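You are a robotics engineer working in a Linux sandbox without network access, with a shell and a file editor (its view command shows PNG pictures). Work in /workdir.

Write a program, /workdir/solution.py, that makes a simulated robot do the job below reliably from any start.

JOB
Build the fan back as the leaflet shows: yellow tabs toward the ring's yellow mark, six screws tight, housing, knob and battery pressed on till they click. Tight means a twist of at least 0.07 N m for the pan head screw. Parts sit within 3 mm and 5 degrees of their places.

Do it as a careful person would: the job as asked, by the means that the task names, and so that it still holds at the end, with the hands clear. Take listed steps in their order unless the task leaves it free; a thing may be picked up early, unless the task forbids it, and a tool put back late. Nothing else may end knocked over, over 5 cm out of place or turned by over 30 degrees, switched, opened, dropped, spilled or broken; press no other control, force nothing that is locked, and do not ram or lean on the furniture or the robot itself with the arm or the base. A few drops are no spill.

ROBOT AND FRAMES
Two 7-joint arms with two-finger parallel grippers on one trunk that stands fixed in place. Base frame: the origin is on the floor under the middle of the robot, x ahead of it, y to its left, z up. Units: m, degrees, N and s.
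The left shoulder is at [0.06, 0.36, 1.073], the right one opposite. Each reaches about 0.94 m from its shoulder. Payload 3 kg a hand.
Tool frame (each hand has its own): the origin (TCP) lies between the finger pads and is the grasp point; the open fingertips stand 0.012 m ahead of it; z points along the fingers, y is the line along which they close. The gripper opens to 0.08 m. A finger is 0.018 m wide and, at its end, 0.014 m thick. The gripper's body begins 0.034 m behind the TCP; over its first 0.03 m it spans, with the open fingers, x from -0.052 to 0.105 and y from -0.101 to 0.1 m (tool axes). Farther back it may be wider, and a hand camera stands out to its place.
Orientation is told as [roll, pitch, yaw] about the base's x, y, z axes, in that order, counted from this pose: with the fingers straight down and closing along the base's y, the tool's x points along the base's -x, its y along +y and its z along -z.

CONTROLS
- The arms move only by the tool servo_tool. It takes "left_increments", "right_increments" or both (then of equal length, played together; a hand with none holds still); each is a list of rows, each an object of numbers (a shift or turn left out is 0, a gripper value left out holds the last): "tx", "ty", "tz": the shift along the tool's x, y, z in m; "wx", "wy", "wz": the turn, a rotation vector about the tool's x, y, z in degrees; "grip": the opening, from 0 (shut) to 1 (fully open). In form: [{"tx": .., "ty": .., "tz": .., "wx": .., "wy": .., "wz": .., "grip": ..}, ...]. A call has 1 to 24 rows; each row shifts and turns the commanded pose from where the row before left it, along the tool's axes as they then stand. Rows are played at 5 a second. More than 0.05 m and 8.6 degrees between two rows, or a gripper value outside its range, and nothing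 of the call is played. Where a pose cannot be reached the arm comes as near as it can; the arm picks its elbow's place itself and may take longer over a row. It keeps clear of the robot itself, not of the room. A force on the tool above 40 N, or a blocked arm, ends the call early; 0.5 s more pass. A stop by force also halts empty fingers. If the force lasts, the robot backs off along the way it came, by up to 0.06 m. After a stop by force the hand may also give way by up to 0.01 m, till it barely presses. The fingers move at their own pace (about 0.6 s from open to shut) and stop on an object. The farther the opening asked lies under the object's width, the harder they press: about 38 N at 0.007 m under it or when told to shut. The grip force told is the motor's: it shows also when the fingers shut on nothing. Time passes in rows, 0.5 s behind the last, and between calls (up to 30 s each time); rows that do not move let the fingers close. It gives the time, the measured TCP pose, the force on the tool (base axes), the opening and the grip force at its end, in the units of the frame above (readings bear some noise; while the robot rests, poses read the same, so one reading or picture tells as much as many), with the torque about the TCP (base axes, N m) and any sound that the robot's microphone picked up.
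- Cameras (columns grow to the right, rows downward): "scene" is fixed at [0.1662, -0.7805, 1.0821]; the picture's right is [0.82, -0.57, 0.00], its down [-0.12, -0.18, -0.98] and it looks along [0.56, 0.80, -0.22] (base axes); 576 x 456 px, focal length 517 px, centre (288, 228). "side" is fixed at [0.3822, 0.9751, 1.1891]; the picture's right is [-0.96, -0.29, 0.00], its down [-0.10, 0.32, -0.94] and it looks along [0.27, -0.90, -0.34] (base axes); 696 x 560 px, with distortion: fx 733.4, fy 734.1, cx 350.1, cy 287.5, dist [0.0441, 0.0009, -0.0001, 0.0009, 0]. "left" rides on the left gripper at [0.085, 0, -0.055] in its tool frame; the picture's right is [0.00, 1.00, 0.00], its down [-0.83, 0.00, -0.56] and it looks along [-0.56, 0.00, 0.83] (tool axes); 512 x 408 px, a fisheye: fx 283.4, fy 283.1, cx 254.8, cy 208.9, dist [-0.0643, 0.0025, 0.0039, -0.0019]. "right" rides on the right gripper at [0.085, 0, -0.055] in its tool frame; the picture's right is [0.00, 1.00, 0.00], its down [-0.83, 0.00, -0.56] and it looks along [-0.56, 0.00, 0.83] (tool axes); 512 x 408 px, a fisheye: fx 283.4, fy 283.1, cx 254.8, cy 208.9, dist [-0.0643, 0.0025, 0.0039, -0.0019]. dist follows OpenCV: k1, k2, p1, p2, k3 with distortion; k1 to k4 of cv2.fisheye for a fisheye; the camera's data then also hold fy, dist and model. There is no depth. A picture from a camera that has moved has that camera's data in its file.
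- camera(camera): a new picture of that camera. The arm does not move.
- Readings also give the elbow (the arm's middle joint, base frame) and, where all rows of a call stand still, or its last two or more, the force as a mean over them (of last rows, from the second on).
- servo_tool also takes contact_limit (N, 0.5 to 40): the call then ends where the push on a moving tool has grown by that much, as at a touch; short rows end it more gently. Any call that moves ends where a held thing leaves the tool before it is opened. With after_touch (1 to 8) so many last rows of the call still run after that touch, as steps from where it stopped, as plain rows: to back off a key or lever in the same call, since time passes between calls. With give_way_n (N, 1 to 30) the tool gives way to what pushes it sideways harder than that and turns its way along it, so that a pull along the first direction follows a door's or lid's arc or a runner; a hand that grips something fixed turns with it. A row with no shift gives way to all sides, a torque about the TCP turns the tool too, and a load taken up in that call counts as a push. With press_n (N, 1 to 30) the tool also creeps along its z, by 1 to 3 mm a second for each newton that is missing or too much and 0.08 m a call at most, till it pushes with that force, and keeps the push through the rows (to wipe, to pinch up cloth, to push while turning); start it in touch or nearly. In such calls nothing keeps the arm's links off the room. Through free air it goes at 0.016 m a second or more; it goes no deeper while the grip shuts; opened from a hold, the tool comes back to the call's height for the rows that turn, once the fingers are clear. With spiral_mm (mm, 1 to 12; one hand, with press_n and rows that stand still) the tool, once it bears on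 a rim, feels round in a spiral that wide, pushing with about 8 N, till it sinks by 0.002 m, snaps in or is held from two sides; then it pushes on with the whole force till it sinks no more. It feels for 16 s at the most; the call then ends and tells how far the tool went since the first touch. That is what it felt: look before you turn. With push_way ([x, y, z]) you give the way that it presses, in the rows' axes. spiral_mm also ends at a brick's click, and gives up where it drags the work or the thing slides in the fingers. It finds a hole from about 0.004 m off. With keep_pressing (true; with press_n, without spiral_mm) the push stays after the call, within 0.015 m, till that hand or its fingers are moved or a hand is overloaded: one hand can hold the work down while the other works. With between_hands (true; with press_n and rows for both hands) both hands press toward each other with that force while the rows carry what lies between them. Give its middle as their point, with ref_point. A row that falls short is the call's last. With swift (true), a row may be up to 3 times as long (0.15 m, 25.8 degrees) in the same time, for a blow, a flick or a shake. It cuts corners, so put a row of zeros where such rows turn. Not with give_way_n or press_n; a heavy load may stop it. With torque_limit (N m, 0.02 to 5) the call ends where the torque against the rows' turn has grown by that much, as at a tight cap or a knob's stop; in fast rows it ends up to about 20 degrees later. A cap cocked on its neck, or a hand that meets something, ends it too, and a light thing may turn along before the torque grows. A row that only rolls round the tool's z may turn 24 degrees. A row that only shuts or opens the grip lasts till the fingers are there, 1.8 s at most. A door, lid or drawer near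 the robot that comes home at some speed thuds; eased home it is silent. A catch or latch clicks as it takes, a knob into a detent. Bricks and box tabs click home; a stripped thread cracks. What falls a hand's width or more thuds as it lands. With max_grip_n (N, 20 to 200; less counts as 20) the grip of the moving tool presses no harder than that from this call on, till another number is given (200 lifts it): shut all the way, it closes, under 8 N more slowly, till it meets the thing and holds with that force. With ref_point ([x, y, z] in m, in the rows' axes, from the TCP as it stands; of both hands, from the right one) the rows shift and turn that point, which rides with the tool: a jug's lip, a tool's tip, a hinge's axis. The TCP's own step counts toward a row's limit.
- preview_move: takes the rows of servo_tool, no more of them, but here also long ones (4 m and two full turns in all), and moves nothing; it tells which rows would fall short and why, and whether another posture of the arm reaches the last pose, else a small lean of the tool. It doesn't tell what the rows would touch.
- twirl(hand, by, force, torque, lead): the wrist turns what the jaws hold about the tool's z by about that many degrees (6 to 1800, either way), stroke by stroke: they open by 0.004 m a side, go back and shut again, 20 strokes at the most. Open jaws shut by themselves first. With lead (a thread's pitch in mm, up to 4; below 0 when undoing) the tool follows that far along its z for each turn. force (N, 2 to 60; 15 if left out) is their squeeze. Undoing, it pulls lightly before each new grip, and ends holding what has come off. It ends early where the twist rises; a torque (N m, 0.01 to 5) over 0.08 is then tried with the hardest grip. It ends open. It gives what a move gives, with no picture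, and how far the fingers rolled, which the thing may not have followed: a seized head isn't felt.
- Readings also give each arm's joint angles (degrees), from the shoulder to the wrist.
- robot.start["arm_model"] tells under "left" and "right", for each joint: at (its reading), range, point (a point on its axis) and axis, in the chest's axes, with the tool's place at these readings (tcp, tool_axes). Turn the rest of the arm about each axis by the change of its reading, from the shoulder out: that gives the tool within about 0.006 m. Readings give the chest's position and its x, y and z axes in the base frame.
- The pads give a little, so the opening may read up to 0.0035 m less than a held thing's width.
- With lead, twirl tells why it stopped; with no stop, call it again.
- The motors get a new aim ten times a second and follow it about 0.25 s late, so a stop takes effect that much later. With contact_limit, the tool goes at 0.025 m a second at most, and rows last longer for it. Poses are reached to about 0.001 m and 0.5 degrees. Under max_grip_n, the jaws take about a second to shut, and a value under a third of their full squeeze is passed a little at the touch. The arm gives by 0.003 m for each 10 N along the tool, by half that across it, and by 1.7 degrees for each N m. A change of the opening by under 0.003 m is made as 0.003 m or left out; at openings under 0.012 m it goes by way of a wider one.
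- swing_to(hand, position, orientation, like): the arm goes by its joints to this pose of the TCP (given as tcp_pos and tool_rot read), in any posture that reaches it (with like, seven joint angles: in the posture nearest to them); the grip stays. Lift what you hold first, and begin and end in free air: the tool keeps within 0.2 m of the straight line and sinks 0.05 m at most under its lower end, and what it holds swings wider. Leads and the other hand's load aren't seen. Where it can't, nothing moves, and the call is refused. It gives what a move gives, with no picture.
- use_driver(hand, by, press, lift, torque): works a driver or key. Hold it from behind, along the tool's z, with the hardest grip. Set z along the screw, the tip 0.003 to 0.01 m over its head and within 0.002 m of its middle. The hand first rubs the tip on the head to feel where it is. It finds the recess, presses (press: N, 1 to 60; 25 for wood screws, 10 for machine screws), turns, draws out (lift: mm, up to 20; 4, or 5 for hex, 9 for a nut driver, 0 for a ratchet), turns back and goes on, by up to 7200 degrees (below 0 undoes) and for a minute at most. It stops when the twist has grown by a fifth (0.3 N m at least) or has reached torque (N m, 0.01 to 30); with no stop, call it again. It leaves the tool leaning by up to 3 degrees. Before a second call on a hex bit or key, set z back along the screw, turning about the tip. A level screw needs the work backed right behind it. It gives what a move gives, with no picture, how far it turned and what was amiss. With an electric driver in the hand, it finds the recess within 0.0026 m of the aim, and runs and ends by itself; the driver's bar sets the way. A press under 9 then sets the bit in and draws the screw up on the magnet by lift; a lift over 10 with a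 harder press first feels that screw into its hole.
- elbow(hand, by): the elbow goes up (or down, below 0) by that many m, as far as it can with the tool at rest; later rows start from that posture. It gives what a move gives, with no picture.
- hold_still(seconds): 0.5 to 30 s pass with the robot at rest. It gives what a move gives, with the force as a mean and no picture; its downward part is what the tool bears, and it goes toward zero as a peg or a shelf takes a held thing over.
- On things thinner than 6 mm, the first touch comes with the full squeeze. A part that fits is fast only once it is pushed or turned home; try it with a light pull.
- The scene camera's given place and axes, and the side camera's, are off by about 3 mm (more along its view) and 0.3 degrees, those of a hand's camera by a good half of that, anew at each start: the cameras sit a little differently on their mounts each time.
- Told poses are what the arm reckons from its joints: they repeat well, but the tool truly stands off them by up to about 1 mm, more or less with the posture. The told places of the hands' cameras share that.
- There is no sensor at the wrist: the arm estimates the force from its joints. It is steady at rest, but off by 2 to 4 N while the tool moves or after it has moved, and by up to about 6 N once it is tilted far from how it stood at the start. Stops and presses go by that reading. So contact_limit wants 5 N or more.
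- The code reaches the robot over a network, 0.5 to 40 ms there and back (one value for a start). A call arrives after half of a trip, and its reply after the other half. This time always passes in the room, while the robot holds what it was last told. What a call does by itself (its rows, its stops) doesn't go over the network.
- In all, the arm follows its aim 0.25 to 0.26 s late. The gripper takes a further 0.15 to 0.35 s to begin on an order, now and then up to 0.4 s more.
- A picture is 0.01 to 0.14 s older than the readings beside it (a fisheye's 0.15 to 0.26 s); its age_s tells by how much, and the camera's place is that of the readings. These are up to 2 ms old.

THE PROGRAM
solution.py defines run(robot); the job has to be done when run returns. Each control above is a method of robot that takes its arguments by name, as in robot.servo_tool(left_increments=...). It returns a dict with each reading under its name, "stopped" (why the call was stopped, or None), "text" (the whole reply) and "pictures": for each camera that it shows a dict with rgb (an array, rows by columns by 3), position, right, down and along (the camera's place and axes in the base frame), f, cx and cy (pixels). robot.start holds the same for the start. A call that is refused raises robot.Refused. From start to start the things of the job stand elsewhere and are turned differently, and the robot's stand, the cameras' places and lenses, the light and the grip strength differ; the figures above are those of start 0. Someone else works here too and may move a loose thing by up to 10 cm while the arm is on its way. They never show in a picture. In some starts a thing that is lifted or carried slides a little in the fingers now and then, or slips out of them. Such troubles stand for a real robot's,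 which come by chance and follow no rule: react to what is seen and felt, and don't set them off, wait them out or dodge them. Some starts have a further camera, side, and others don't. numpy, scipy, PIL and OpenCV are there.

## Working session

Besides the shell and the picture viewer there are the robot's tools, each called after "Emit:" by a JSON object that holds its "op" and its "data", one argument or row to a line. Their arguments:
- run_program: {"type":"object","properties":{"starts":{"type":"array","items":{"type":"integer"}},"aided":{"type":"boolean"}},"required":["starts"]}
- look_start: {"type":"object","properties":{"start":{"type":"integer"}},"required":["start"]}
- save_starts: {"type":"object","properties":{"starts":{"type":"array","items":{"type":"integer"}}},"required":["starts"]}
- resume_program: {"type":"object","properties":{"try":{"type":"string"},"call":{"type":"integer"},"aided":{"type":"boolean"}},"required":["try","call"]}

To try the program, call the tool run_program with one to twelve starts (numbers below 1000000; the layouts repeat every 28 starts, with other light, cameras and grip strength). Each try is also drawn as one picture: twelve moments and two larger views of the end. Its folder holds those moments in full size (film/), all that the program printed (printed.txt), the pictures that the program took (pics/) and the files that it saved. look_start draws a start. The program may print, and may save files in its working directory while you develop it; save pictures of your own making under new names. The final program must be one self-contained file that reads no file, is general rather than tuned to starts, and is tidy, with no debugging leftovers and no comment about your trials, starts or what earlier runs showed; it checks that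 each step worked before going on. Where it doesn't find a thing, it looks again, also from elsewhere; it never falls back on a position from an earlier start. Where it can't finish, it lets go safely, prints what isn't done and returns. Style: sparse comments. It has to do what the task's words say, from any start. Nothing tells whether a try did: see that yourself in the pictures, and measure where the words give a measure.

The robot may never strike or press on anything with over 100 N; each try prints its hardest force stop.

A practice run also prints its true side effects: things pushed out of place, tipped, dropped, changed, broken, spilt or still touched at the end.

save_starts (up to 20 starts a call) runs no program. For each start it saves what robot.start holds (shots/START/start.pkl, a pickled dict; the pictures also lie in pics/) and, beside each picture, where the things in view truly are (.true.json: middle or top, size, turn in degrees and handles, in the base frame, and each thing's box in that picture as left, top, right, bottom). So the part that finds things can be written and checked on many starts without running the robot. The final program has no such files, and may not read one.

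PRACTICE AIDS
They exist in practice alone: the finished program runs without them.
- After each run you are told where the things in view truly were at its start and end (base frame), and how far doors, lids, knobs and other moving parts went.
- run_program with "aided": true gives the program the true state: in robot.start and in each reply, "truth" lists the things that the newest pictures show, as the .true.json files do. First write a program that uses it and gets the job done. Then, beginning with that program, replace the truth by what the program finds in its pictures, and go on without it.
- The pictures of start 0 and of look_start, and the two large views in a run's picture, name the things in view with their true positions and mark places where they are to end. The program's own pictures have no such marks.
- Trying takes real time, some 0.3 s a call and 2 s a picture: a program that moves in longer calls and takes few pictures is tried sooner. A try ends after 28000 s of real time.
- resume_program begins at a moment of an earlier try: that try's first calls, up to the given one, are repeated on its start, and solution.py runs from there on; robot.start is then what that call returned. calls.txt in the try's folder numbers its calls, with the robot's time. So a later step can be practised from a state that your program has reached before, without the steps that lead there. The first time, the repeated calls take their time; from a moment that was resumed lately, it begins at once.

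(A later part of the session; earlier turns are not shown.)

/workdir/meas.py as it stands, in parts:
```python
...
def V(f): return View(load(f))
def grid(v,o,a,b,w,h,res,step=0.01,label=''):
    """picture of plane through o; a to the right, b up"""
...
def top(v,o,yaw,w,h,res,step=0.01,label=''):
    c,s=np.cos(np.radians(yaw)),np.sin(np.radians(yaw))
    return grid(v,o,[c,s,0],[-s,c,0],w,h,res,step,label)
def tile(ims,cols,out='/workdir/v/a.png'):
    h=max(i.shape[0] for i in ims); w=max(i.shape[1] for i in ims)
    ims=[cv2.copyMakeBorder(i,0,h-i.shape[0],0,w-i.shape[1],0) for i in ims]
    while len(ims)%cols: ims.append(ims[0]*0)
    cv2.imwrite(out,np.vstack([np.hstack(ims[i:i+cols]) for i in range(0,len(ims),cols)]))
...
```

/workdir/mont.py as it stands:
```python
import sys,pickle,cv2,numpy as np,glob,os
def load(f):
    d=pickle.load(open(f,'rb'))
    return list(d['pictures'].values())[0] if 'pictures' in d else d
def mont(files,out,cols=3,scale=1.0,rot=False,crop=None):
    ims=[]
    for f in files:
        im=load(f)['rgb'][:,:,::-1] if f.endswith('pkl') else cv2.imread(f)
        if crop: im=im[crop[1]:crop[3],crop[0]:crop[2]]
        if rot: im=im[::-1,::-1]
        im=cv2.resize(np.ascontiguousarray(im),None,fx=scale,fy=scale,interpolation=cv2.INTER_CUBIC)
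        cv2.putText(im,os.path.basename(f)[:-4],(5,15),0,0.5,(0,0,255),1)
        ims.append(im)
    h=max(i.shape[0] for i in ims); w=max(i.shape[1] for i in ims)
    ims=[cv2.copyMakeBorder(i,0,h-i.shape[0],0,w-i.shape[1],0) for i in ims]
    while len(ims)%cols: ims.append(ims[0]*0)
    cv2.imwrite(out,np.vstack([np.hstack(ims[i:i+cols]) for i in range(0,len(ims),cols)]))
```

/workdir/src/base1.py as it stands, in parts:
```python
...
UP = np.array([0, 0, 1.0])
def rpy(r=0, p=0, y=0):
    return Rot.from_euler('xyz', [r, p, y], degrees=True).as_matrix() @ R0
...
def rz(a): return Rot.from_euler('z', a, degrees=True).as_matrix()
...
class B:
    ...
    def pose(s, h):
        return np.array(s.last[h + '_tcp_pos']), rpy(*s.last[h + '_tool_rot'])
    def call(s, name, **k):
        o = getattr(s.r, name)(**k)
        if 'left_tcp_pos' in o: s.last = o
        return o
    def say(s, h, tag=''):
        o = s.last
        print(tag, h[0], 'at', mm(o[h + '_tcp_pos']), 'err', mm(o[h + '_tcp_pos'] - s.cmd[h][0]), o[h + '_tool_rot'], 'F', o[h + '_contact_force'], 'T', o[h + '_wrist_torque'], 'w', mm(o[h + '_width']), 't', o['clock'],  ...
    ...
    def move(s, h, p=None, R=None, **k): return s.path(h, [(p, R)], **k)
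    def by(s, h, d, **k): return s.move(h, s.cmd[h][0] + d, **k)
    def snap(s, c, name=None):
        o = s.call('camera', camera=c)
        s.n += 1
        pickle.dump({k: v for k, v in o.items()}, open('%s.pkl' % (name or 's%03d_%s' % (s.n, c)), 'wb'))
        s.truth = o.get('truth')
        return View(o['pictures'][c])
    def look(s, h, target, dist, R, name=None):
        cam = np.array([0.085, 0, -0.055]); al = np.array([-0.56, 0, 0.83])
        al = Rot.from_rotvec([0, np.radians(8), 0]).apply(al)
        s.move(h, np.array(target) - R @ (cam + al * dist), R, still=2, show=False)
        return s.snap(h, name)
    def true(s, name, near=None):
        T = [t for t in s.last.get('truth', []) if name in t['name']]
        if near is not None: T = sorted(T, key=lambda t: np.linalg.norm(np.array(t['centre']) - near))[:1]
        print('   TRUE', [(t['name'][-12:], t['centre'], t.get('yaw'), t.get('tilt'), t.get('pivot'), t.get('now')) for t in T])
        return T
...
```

View /workdir/runs/013_start17/film.png

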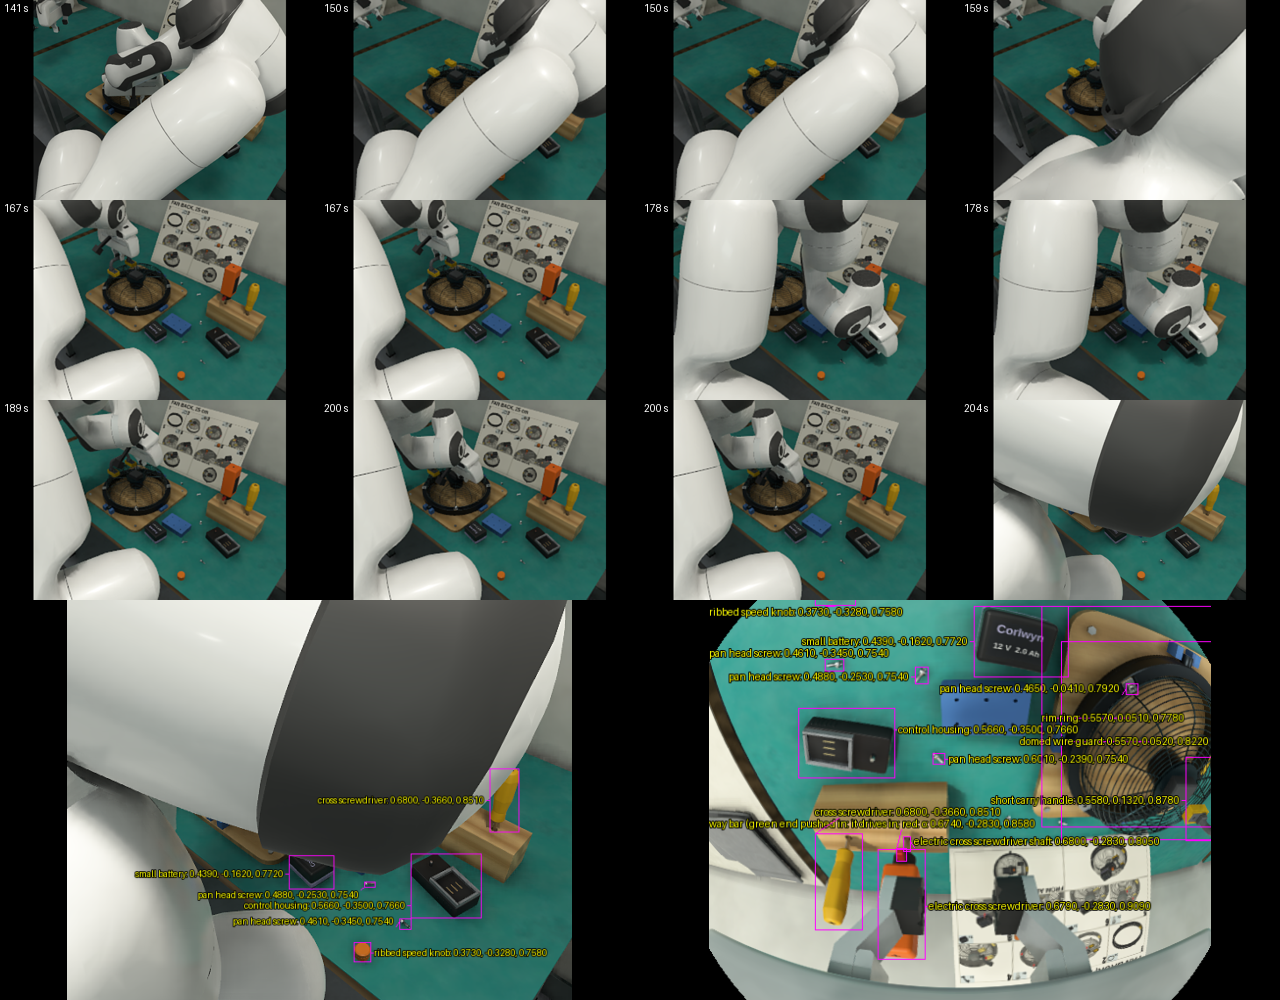

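```bash
cd /workdir; python3 -c "
from mont import *
mont(['runs/012_start17/housing%s.pkl'%s for s in ['0','1','2','_pre']]+['runs/013_start17/handle_over.pkl','runs/013_start17/handle_on.pkl'],'v/a.png',cols=3,scale=1.25,rot=True)"
```

```text
(no output)
```

View /workdir/v/a.png

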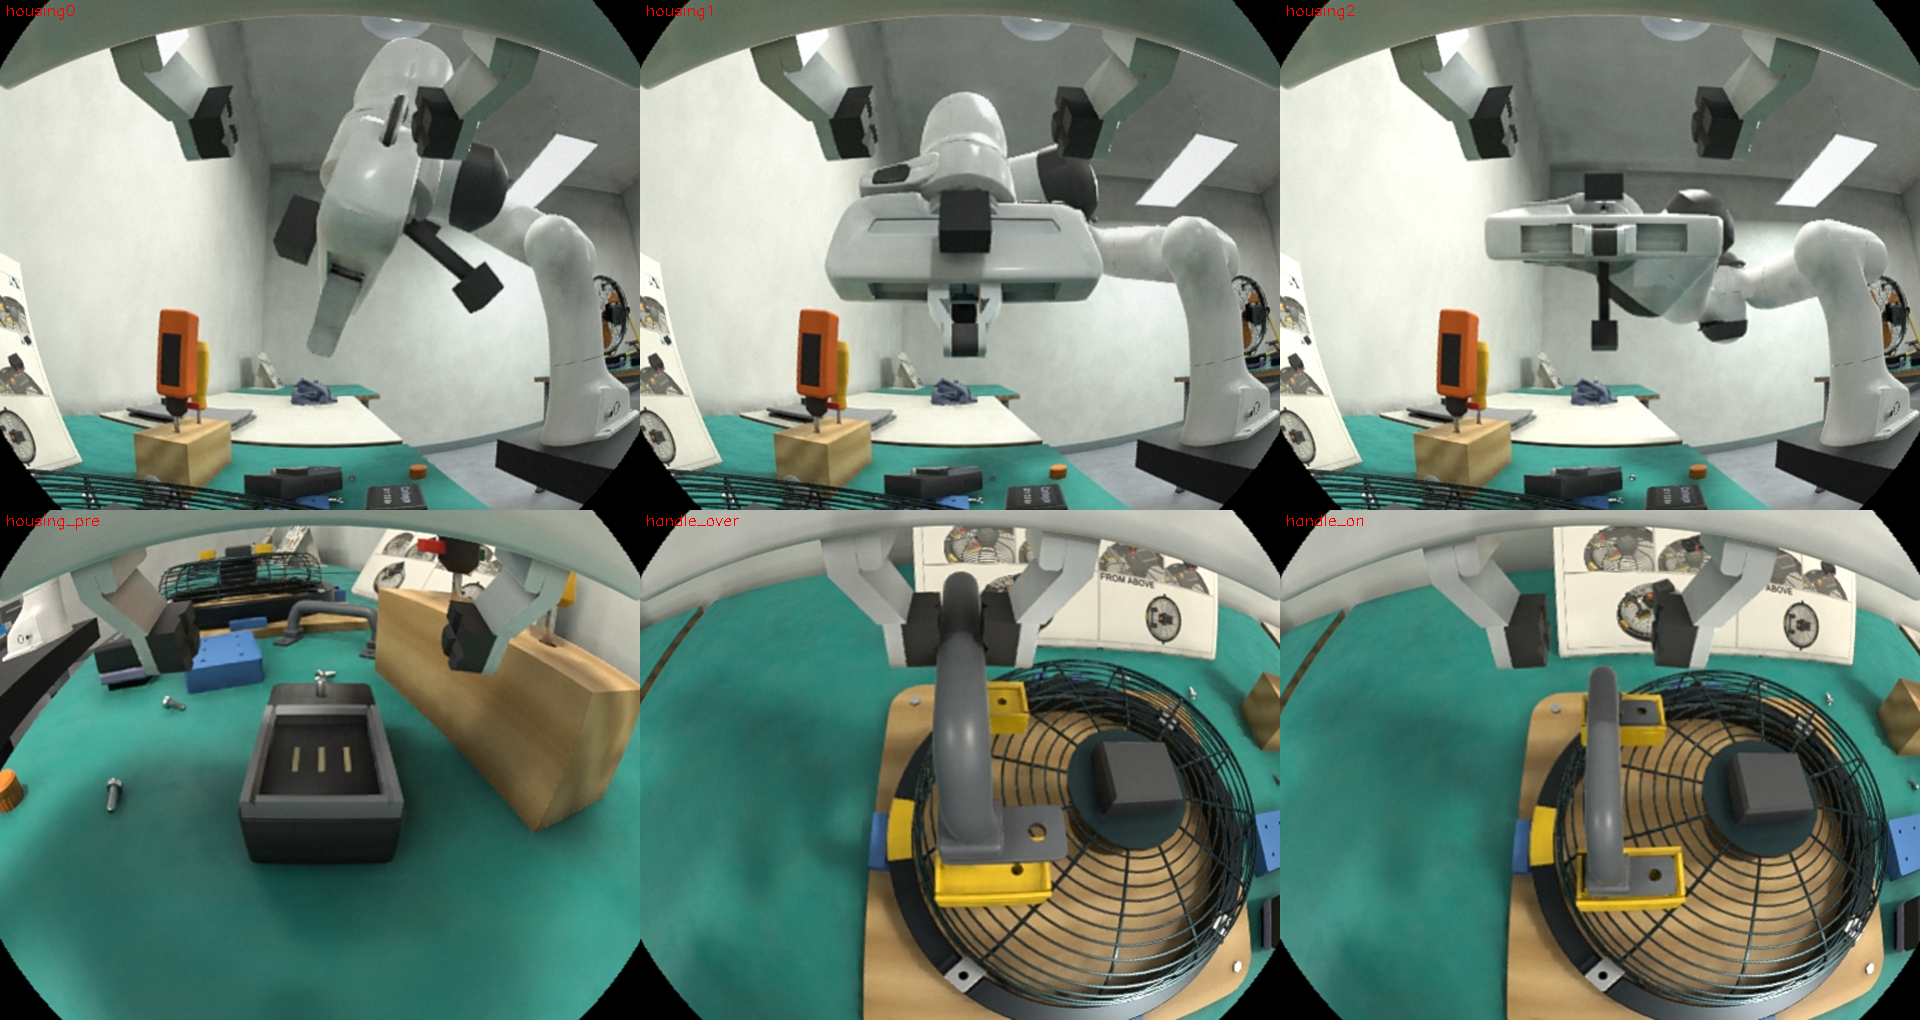

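```bash
cd /workdir; cat src/cam.py src/base1.py > solution.py; cat >> solution.py <<'E'
def run(robot):
    b = B(robot); h = 'right'; l = 'left'
    b.by(h, UP * .15, show=False)
    b.move(l, [.45, .4, 1.0], rpy(0, -50, -70), show=False)
    b.move(h, [.48, -.22, .95], rpy(0,0,0), grip=1, show=False)
    P = np.array([.566, -.35, .778])
    b.look(h, P, .15, rpy(0, 10, -16), 'h0')
    b.look(h, P, .15, rpy(0, -30, -16), 'h1')
    b.look(h, P, .2, rpy(0, 0, -16), 'h2')
    b.look(h, P, .2, rpy(20, 0, -16), 'h3')
    b.look(h, P, .2, rpy(-20, 0, -16), 'h4')
    b.look(h, [.68,-.325,.8], .25, rpy(0, -20, 0), 's0')
    b.look(h, [.68,-.325,.8], .3, rpy(0, -10, -40), 's1')
    b.look(h, [.68,-.325,.8], .3, rpy(0, -10, 40), 's2')
    b.move(h, [.48, -.22, .99], rpy(0,0,0), grip=1, show=False)
    P = np.array([.556, .05, .859])
    b.look(h, P, .15, rpy(0, 20, 0), 'g0')
    b.look(h, P, .15, rpy(0, -25, 0), 'g1')
    b.look(h, P, .15, rpy(0, -15, 80), 'g2')
E
```

```text
(no output)
```

Emit:
{"op": "resume_program", "data": {
  "try": "010_start17",
  "call": 101,
  "aided": true
}}

```text
start 17: the program ran to its end; ended at 174 s after 26 calls; force stops 0; side effects: none; picture: runs/014_start17/film.png
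truly, at the start (base frame, m): domed wire guard middle [0.524, 0.42, 0.787], turned 9.0 degrees; short carry handle middle [0.63, -0.156, 0.773], turned -131.0 degrees; pan head screw middle [0.601, -0.239, 0.754], turned 30.0 degrees; pan head screw middle [0.488, -0.253, 0.754], turned -35.0 degrees; pan head screw middle [0.461, -0.345, 0.754], turned -91.0 degrees; pan head screw middle [0.74, -0.038, 0.753], turned 5.0 degrees; pan head screw middle [0.728, -0.139, 0.754], turned -19.0 degrees; pan head screw middle [0.398, -0.286, 0.753], turned -108.0 degrees; control housing middle [0.566, -0.35, 0.766], turned -106.0 degrees; ribbed speed knob middle [0.373, -0.328, 0.758], turned 162.0 degrees; small battery middle [0.439, -0.162, 0.772], turned 81.0 degrees; electric cross screwdriver middle [0.679, -0.283, 0.909], turned -90.0 degrees; cross screwdriver middle [0.68, -0.366, 0.851], turned -90.0 degrees; way bar (green end pushed in: it drives in; red: o middle [0.674, -0.283, 0.858], slid to 0.005 (shut -0.005, open 0.005); rim ring middle [0.555, 0.05, 0.778], turned -90.0 degrees; electric cross screwdriver shaft middle [0.68, -0.283, 0.805], turned to -0.0 degrees (shut 0.0, open 360.0)
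truly, at the end (base frame, m): domed wire guard middle [0.556, 0.049, 0.822], turned -90.0 degrees; short carry handle middle [0.63, -0.156, 0.773], turned -131.0 degrees; pan head screw middle [0.601, -0.239, 0.754], turned 30.0 degrees; pan head screw middle [0.488, -0.253, 0.754], turned -35.0 degrees; pan head screw middle [0.461, -0.345, 0.754], turned -91.0 degrees; pan head screw middle [0.74, -0.038, 0.753], turned 5.0 degrees; pan head screw middle [0.728, -0.139, 0.754], turned -19.0 degrees; pan head screw middle [0.464, -0.042, 0.792], turned -160.0 degrees; control housing middle [0.566, -0.35, 0.766], turned -106.0 degrees; ribbed speed knob middle [0.373, -0.328, 0.758], turned 162.0 degrees; small battery middle [0.439, -0.162, 0.772], turned 81.0 degrees; rim ring middle [0.556, 0.05, 0.778], turned -90.0 degrees; leaflet middle [0.888, -0.017, 0.883], turned -86.0 degrees; electric cross screwdriver middle [0.679, -0.283, 0.909], turned -90.0 degrees; way bar (green end pushed in: it drives in; red: o middle [0.674, -0.283, 0.858], slid to 0.005 (shut -0.005, open 0.005); electric cross screwdriver shaft middle [0.68, -0.283, 0.805], turned to -0.0 degrees (shut 0.0, open 360.0)
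truly, parts that move: way bar (green end pushed in: it drives in; red: o slides from -5 (shut) to 5 (open) mm: 5 at the start, 5 to 5 on the way, 5 at the end; electric cross screwdriver shaft turns from 0 (shut) to 360 (open) degrees: -0 at the start, -0 to -0 on the way, -0 at the end
```

```bash
cd /workdir; python3 -c "
from meas import *
d='runs/014_start17/'
ims=[top(V(d+n+'.pkl'),[.566,-.35,z],-106,.14,.09,.0002,label=n+' %g'%z) for n,z in [('h0',.783),('h0',.776),('h3',.783),('h4',.783)]]
a=np.array([np.cos(np.radians(-106)),np.sin(np.radians(-106)),0])
ims+=[grid(V(d+'h1.pkl'),[.566,-.35,.77],a,[0,0,1],.14,.09,.0002,label='mid'),grid(V(d+'h1.pkl'),np.array([.566,-.35,.77])+np.cross([0,0,1],a)*-.0275,a,[0,0,1],.14,.09,.0002,label='side')]
tile(ims,2)"
```

```text
(no output)
```

View /workdir/v/a.png

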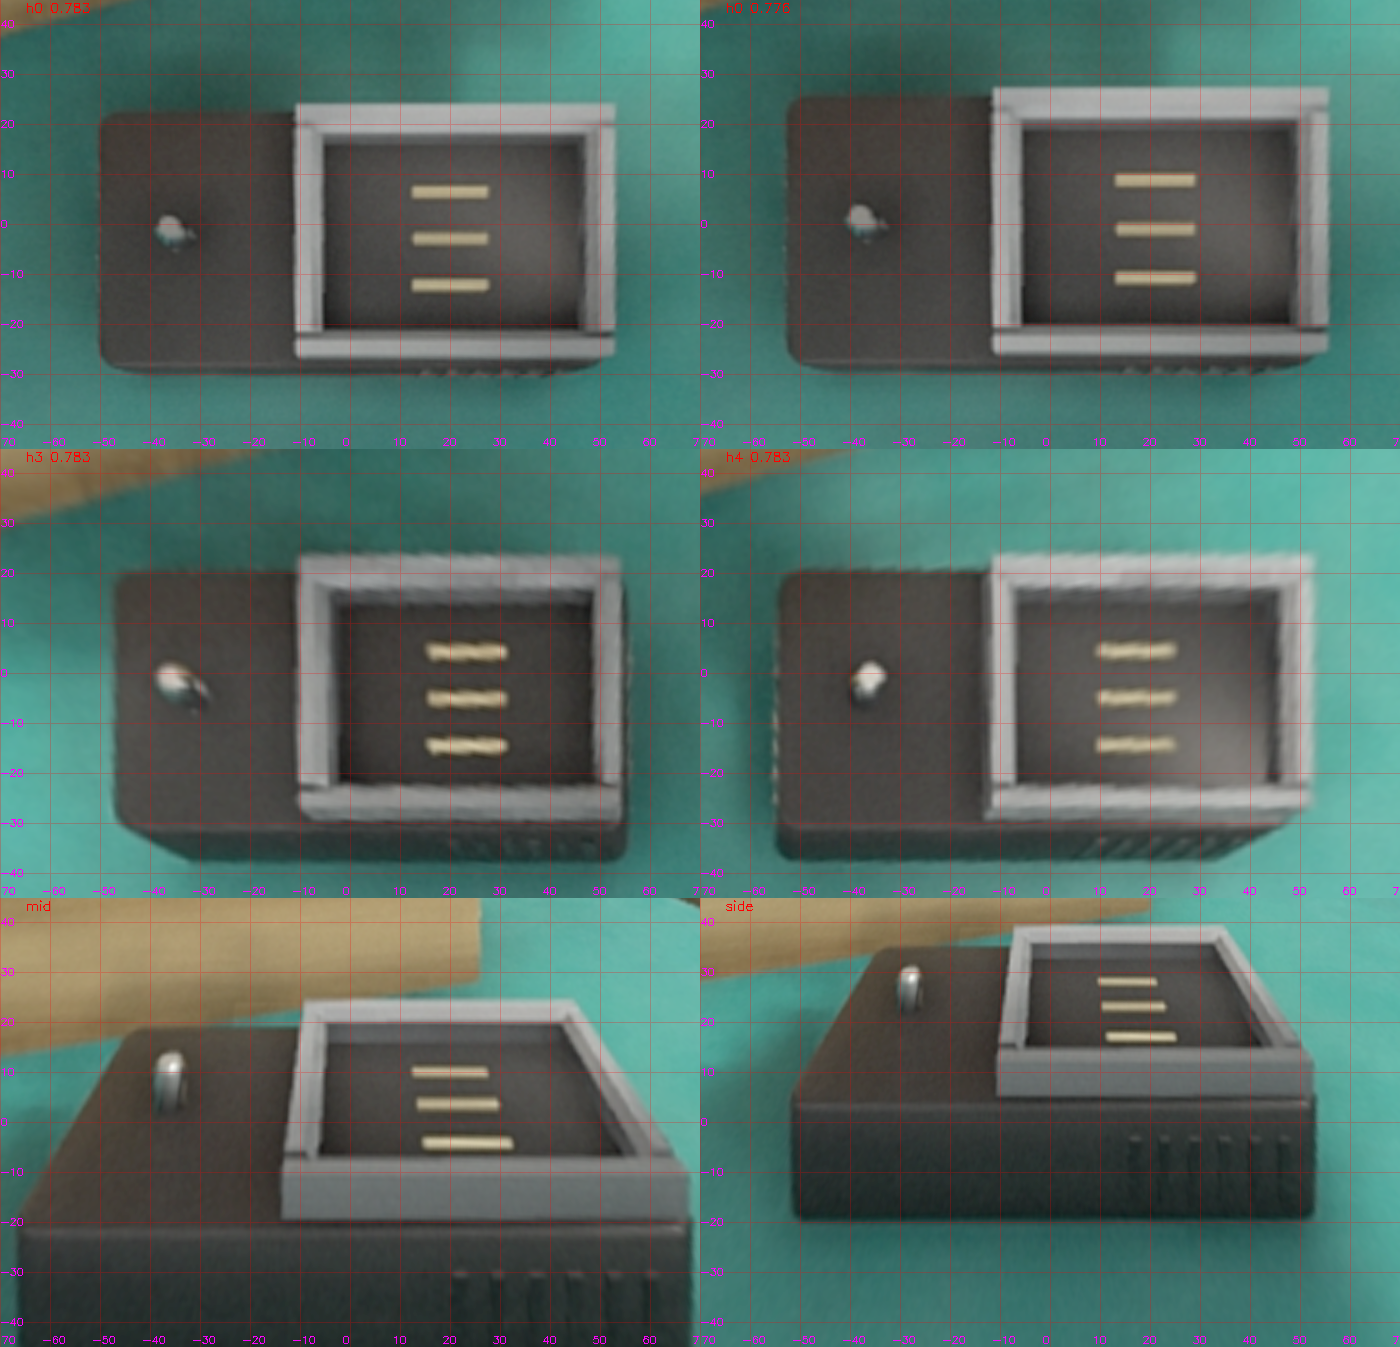

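```bash
cd /workdir; cat src/cam.py src/base1.py > solution.py; cat >> solution.py <<'E'
def run(robot):
    b = B(robot); h = 'right'; l = 'left'
    C = np.array([.556, .05, .785])
    b.by(h, UP * .15, show=False)
    b.move(l, [.5, .15, .9], rpy(0, -65, -90), show=False)
    def pick(name, P, R, w):
        b.move(h, [.48, -.22, .95], R, grip=w, show=False)
        b.move(h, P + UP * .06, R, show=False)
        b.move(h, P, R, step=.005, contact_limit=6)
        b.by(h, UP * .0007, show=False)
        b.move(h, grip=0)
        b.by(h, UP * .06, step=.02, show=False)
        b.move(h, [.48, -.22, .95], R, show=False)
    pick('housing', np.array([.566, -.35, .783]) + rz(-106)[:, 0] * .021, rpy(0, -15, -16), .9)
    b.move(h, [.5, -.05, 1.0], rpy(0, -60, 90), still=2, show=False); b.snap(l, 'u0'); b.true('housing')
    b.move(h, [.5, -.0, .97], rpy(0, -90, 90), still=2, show=False); b.snap(l, 'u1'); b.true('housing');  b.snap(h, 'u2'); b.say(h)
    b.move(h, [.48, -.22, .99], rpy(0, -15, 0), still=2, show=False)
    b.move(l, [.45, .4, 1.0], rpy(0, -50, -70), show=False)
    b.snap(h, 'u3'); b.true('housing'); b.say(h)
E
```

```text
(no output)
```

Emit:
{"op": "resume_program", "data": {
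  "try": "010_start17",
  "call": 101,
  "aided": true
}}

```text
start 17: the program ran to its end; ended at 170 s after 17 calls; force stops 0; side effects: fb housing is still touched; picture: runs/015_start17/film.png
truly, at the start (base frame, m): domed wire guard middle [0.524, 0.42, 0.787], turned 9.0 degrees; short carry handle middle [0.63, -0.156, 0.773], turned -131.0 degrees; pan head screw middle [0.601, -0.239, 0.754], turned 30.0 degrees; pan head screw middle [0.488, -0.253, 0.754], turned -35.0 degrees; pan head screw middle [0.461, -0.345, 0.754], turned -91.0 degrees; pan head screw middle [0.74, -0.038, 0.753], turned 5.0 degrees; pan head screw middle [0.728, -0.139, 0.754], turned -19.0 degrees; pan head screw middle [0.398, -0.286, 0.753], turned -108.0 degrees; control housing middle [0.566, -0.35, 0.766], turned -106.0 degrees; ribbed speed knob middle [0.373, -0.328, 0.758], turned 162.0 degrees; small battery middle [0.439, -0.162, 0.772], turned 81.0 degrees; electric cross screwdriver middle [0.679, -0.283, 0.909], turned -90.0 degrees; cross screwdriver middle [0.68, -0.366, 0.851], turned -90.0 degrees; way bar (green end pushed in: it drives in; red: o middle [0.674, -0.283, 0.858], slid to 0.005 (shut -0.005, open 0.005); rim ring middle [0.555, 0.05, 0.778], turned -90.0 degrees; electric cross screwdriver shaft middle [0.68, -0.283, 0.805], turned to -0.0 degrees (shut 0.0, open 360.0)
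truly, at the end (base frame, m): domed wire guard middle [0.556, 0.049, 0.822], turned -90.0 degrees; short carry handle middle [0.63, -0.156, 0.773], turned -131.0 degrees; pan head screw middle [0.601, -0.239, 0.754], turned 30.0 degrees; pan head screw middle [0.488, -0.253, 0.754], turned -35.0 degrees; pan head screw middle [0.461, -0.345, 0.754], turned -91.0 degrees; pan head screw middle [0.74, -0.038, 0.753], turned 5.0 degrees; pan head screw middle [0.728, -0.139, 0.754], turned -19.0 degrees; pan head screw middle [0.464, -0.042, 0.792], turned -160.0 degrees; control housing middle [0.48, -0.199, 0.967], turned -90.0 degrees; ribbed speed knob middle [0.373, -0.328, 0.758], turned 162.0 degrees; small battery middle [0.439, -0.162, 0.772], turned 81.0 degrees; electric cross screwdriver middle [0.679, -0.283, 0.909], turned -90.0 degrees; way bar (green end pushed in: it drives in; red: o middle [0.674, -0.283, 0.858], slid to 0.005 (shut -0.005, open 0.005); cross screwdriver middle [0.68, -0.366, 0.851], turned -90.0 degrees; electric cross screwdriver shaft middle [0.68, -0.283, 0.805], turned to -0.0 degrees (shut 0.0, open 360.0); rim ring middle [0.556, 0.05, 0.778], turned -90.0 degrees
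truly, parts that move: way bar (green end pushed in: it drives in; red: o slides from -5 (shut) to 5 (open) mm: 5 at the start, 5 to 5 on the way, 5 at the end; electric cross screwdriver shaft turns from 0 (shut) to 360 (open) degrees: -0 at the start, -0 to -0 on the way, -0 at the end
 r at [560.2, -369.2, 787.9] err [-0.0, 1.0, 4.9] [0.3, -14.9, -16.0] F [0.2, 2.3, 1.5] T [-0.05, -0.08, -0.05] w 72.2 t 152.4 stopped in row 12 (right hand): TOUCH
 r at [560.0, -370.1, 788.4] err [-0.2, -0.9, -0.2] [0.1, -15.0, -15.9] F [1.7, 2.6, 1.6] T [-0.28, 0.11, -0.12] w 64.3 t 154.7 
   TRUE [('trol housing', [0.479, -0.034, 0.983], 0.0, 45, None, None)]
   TRUE [('trol housing', [0.479, 0.021, 0.963], 0.0, 75, None, None)]
 r at [500.4, -0.2, 968.4] err [0.4, -0.2, -1.6] [-36.3, -89.8, 126.2] F [0.6, 2.2, 1.5] T [-0.19, -0.1, 0.14] w 64.3 t 163.2 
   TRUE [('trol housing', [0.48, -0.199, 0.967], -90.0, 0, None, None)]
 r at [480.0, -219.8, 989.1] err [0.0, 0.2, -0.9] [-0.2, -15.1, 0.1] F [0.9, 2.2, 0.8] T [-0.19, -0.05, -0.05] w 64.3 t 170.1
```

```bash
cd /workdir; python3 -c "
from mont import *
mont(['runs/015_start17/u%d.pkl'%s for s in range(4)],'v/a.png',cols=2,scale=1.7,rot=True)"
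```

```text
(no output)
```

View /workdir/v/a.png

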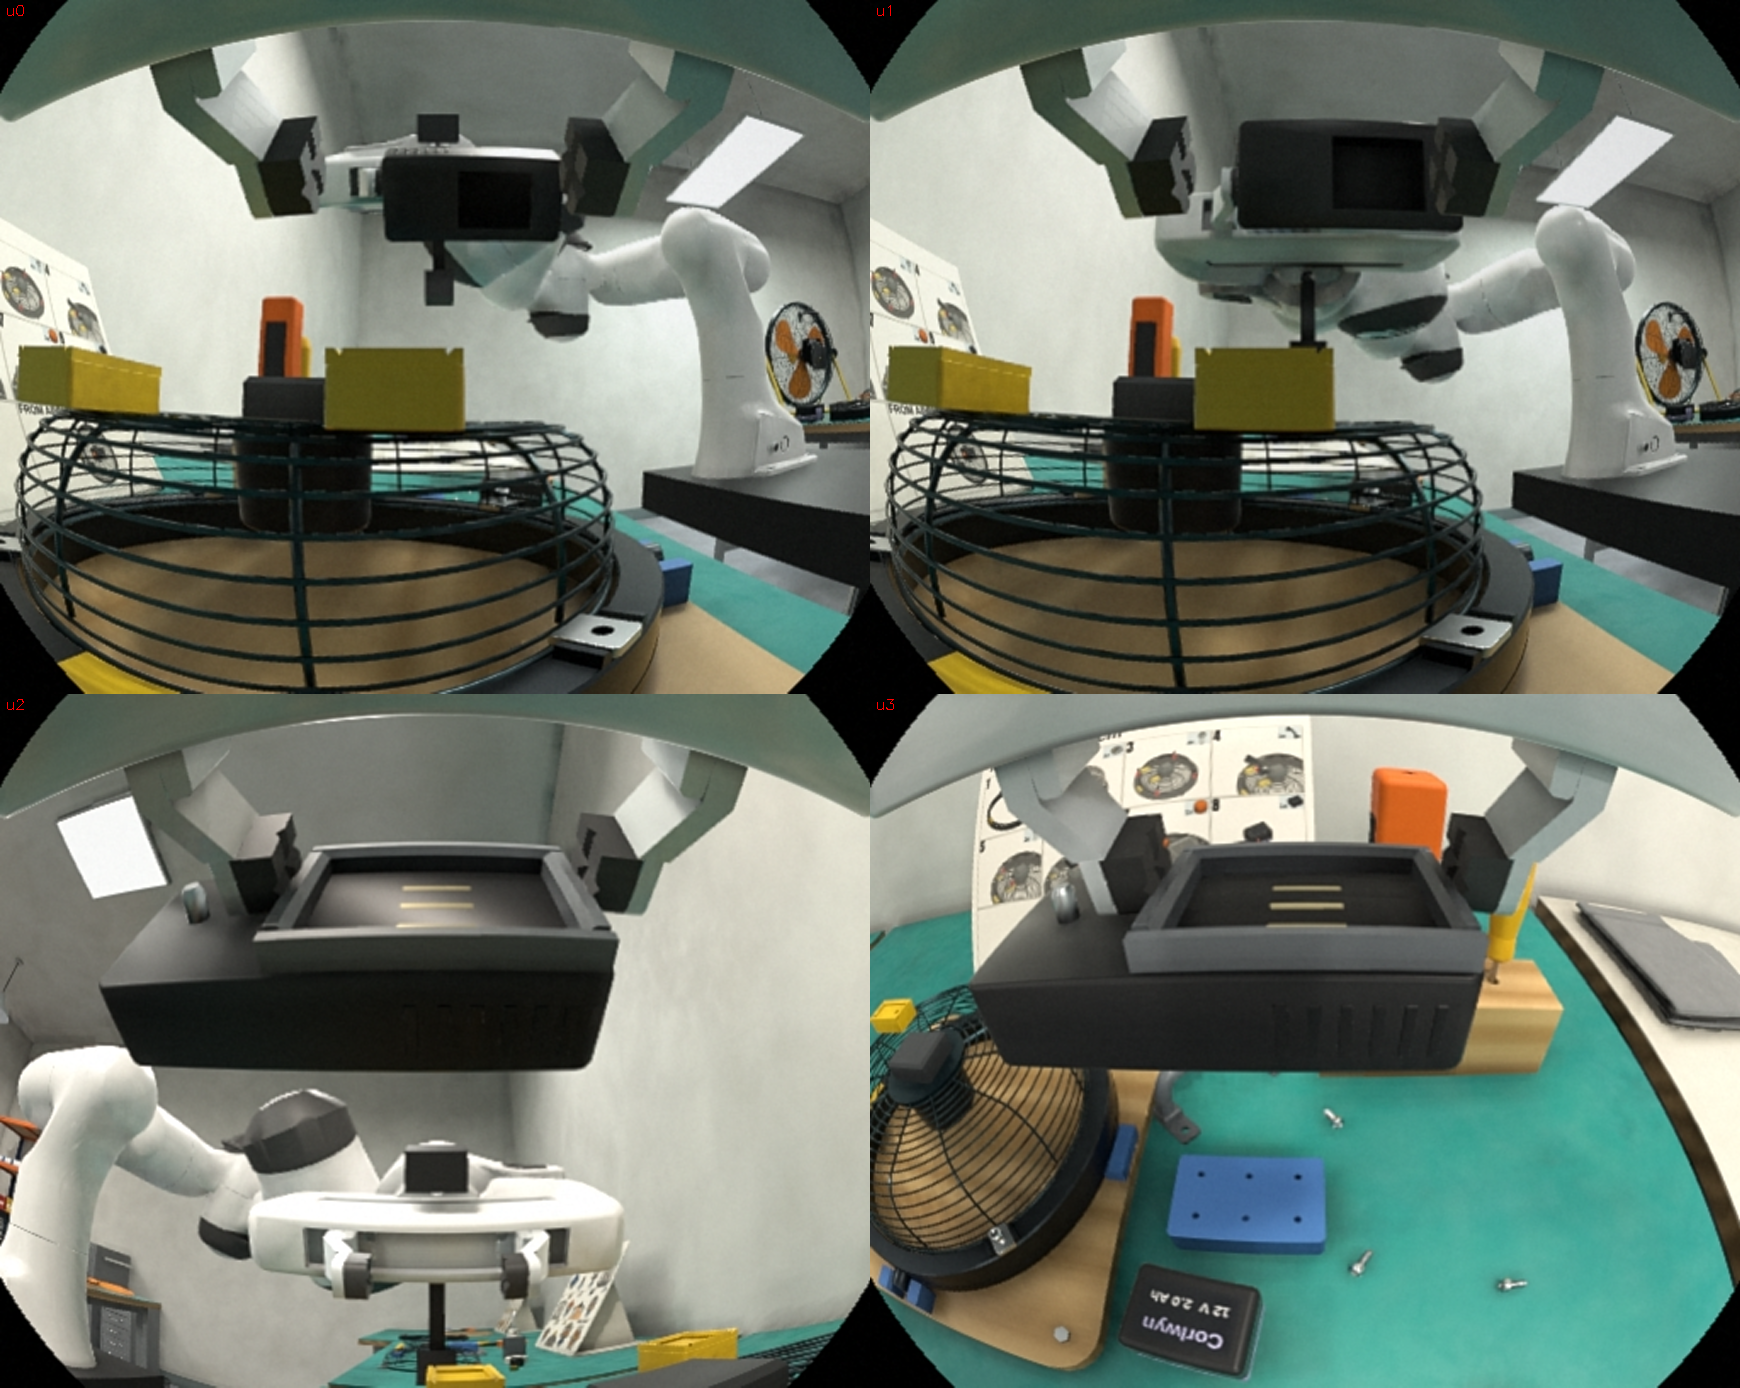

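```bash
cd /workdir; python3 -c "
from meas import *
d='runs/015_start17/'
ims=[]
for n,c,t in [('u0',[0.479, -0.034, 0.983],45),('u1',[0.479, 0.021, 0.963],75)]:
    t=np.radians(t); dn=np.array([0,np.sin(t),-np.cos(t)]); b=np.array([0,np.cos(t),np.sin(t)])
    im=grid(V(d+n+'.pkl'),np.array(c)+dn*.0165,[1,0,0],b,.14,.08,.0002,label=n); ims.append((255*(im/255.)**.6).astype(np.uint8))
d='runs/014_start17/'
ims+=[top(V(d+n+'.pkl'),[.556,.049,z],-90,.14,.08,.0002,label=n+' %g'%z) for n,z in [('g0',.859),('g2',.859)]]
ims+=[top(V(d+n+'.pkl'),[.68,-.325,z],-90,.28,.16,.0004,.02,label=n+' %g'%z) for n,z in [('s0',.82),('s1',.82)]]
tile(ims,2)"
cat src/cam.py src/base1.py > solution.py; cat >> solution.py <<'E'
def run(robot):
    b = B(robot); h = 'right'; l = 'left'
    C = np.array([.556, .049, .785])
    def pick(name, P, R, w):
        b.move(h, [.48, -.22, .95], R, grip=w, show=False)
        b.move(h, P + UP * .06, R, show=False)
        b.move(h, P, R, step=.005, contact_limit=6)
        b.move(h, grip=0)
        b.by(h, UP * .06, step=.02, show=False)
        b.move(h, [.48, -.22, .95], R, show=False)
    def put(name, Q, R2, w, press):
        b.move(h, [.48, -.22, .99], R2, show=False)
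        b.move(h, [*Q[:2], .99], show=False)
        b.move(h, Q + UP * .03, still=2, show=False); b.snap(h, name + '_over'); b.true(name)
        b.move(h, Q - UP * .02, step=.003, contact_limit=6, show='touch'); b.true(name)
        o = b.call('servo_tool', right_increments=[{'tz': 0.}] * 5, press_n=press, spiral_mm=4, push_way=list(R2.T @ -UP)); b.say(h, 'spiral'); b.cmd[h] = b.pose(h); b.true(name)
        b.move(h, grip=w, show=False)
        b.by(h, UP * .05, still=2, show=False); b.snap(h, name + '_on'); T = b.true(name)
        b.move(h, [.48, -.22, .99], show=False)
        return np.array(T[0]['centre'])
    H = put('housing', C + [0, -.021 - .013, .10], rpy(0, -15, 0), .9, 28)
    pick('knob', np.array([.373, -.328, .765]), rpy(0, 0, 0), .5)
    put('knob', H + [0, .036, .024], rpy(0, 0, 90), .4, 28)
    pick('battery', np.array([.439, -.162, .785]), rpy(0, 0, 81), .8)
    put('battery', H + [0, -.021, .044], rpy(0, 0, -90), .8, 28)
E
```

```text
(no output)
```

View /workdir/v/a.png

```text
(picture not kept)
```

```bash
cd /workdir; tail -3 runs/015_start17/calls.txt
```

```text
116 167.4 s servo_tool
117 170.1 s servo_tool
118 170.2 s camera
```

```bash
cd /workdir; sed -i 's/-.021 - .013, .10\]/-.021 - .014, .10]/' solution.py
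```

```text
(no output)
```

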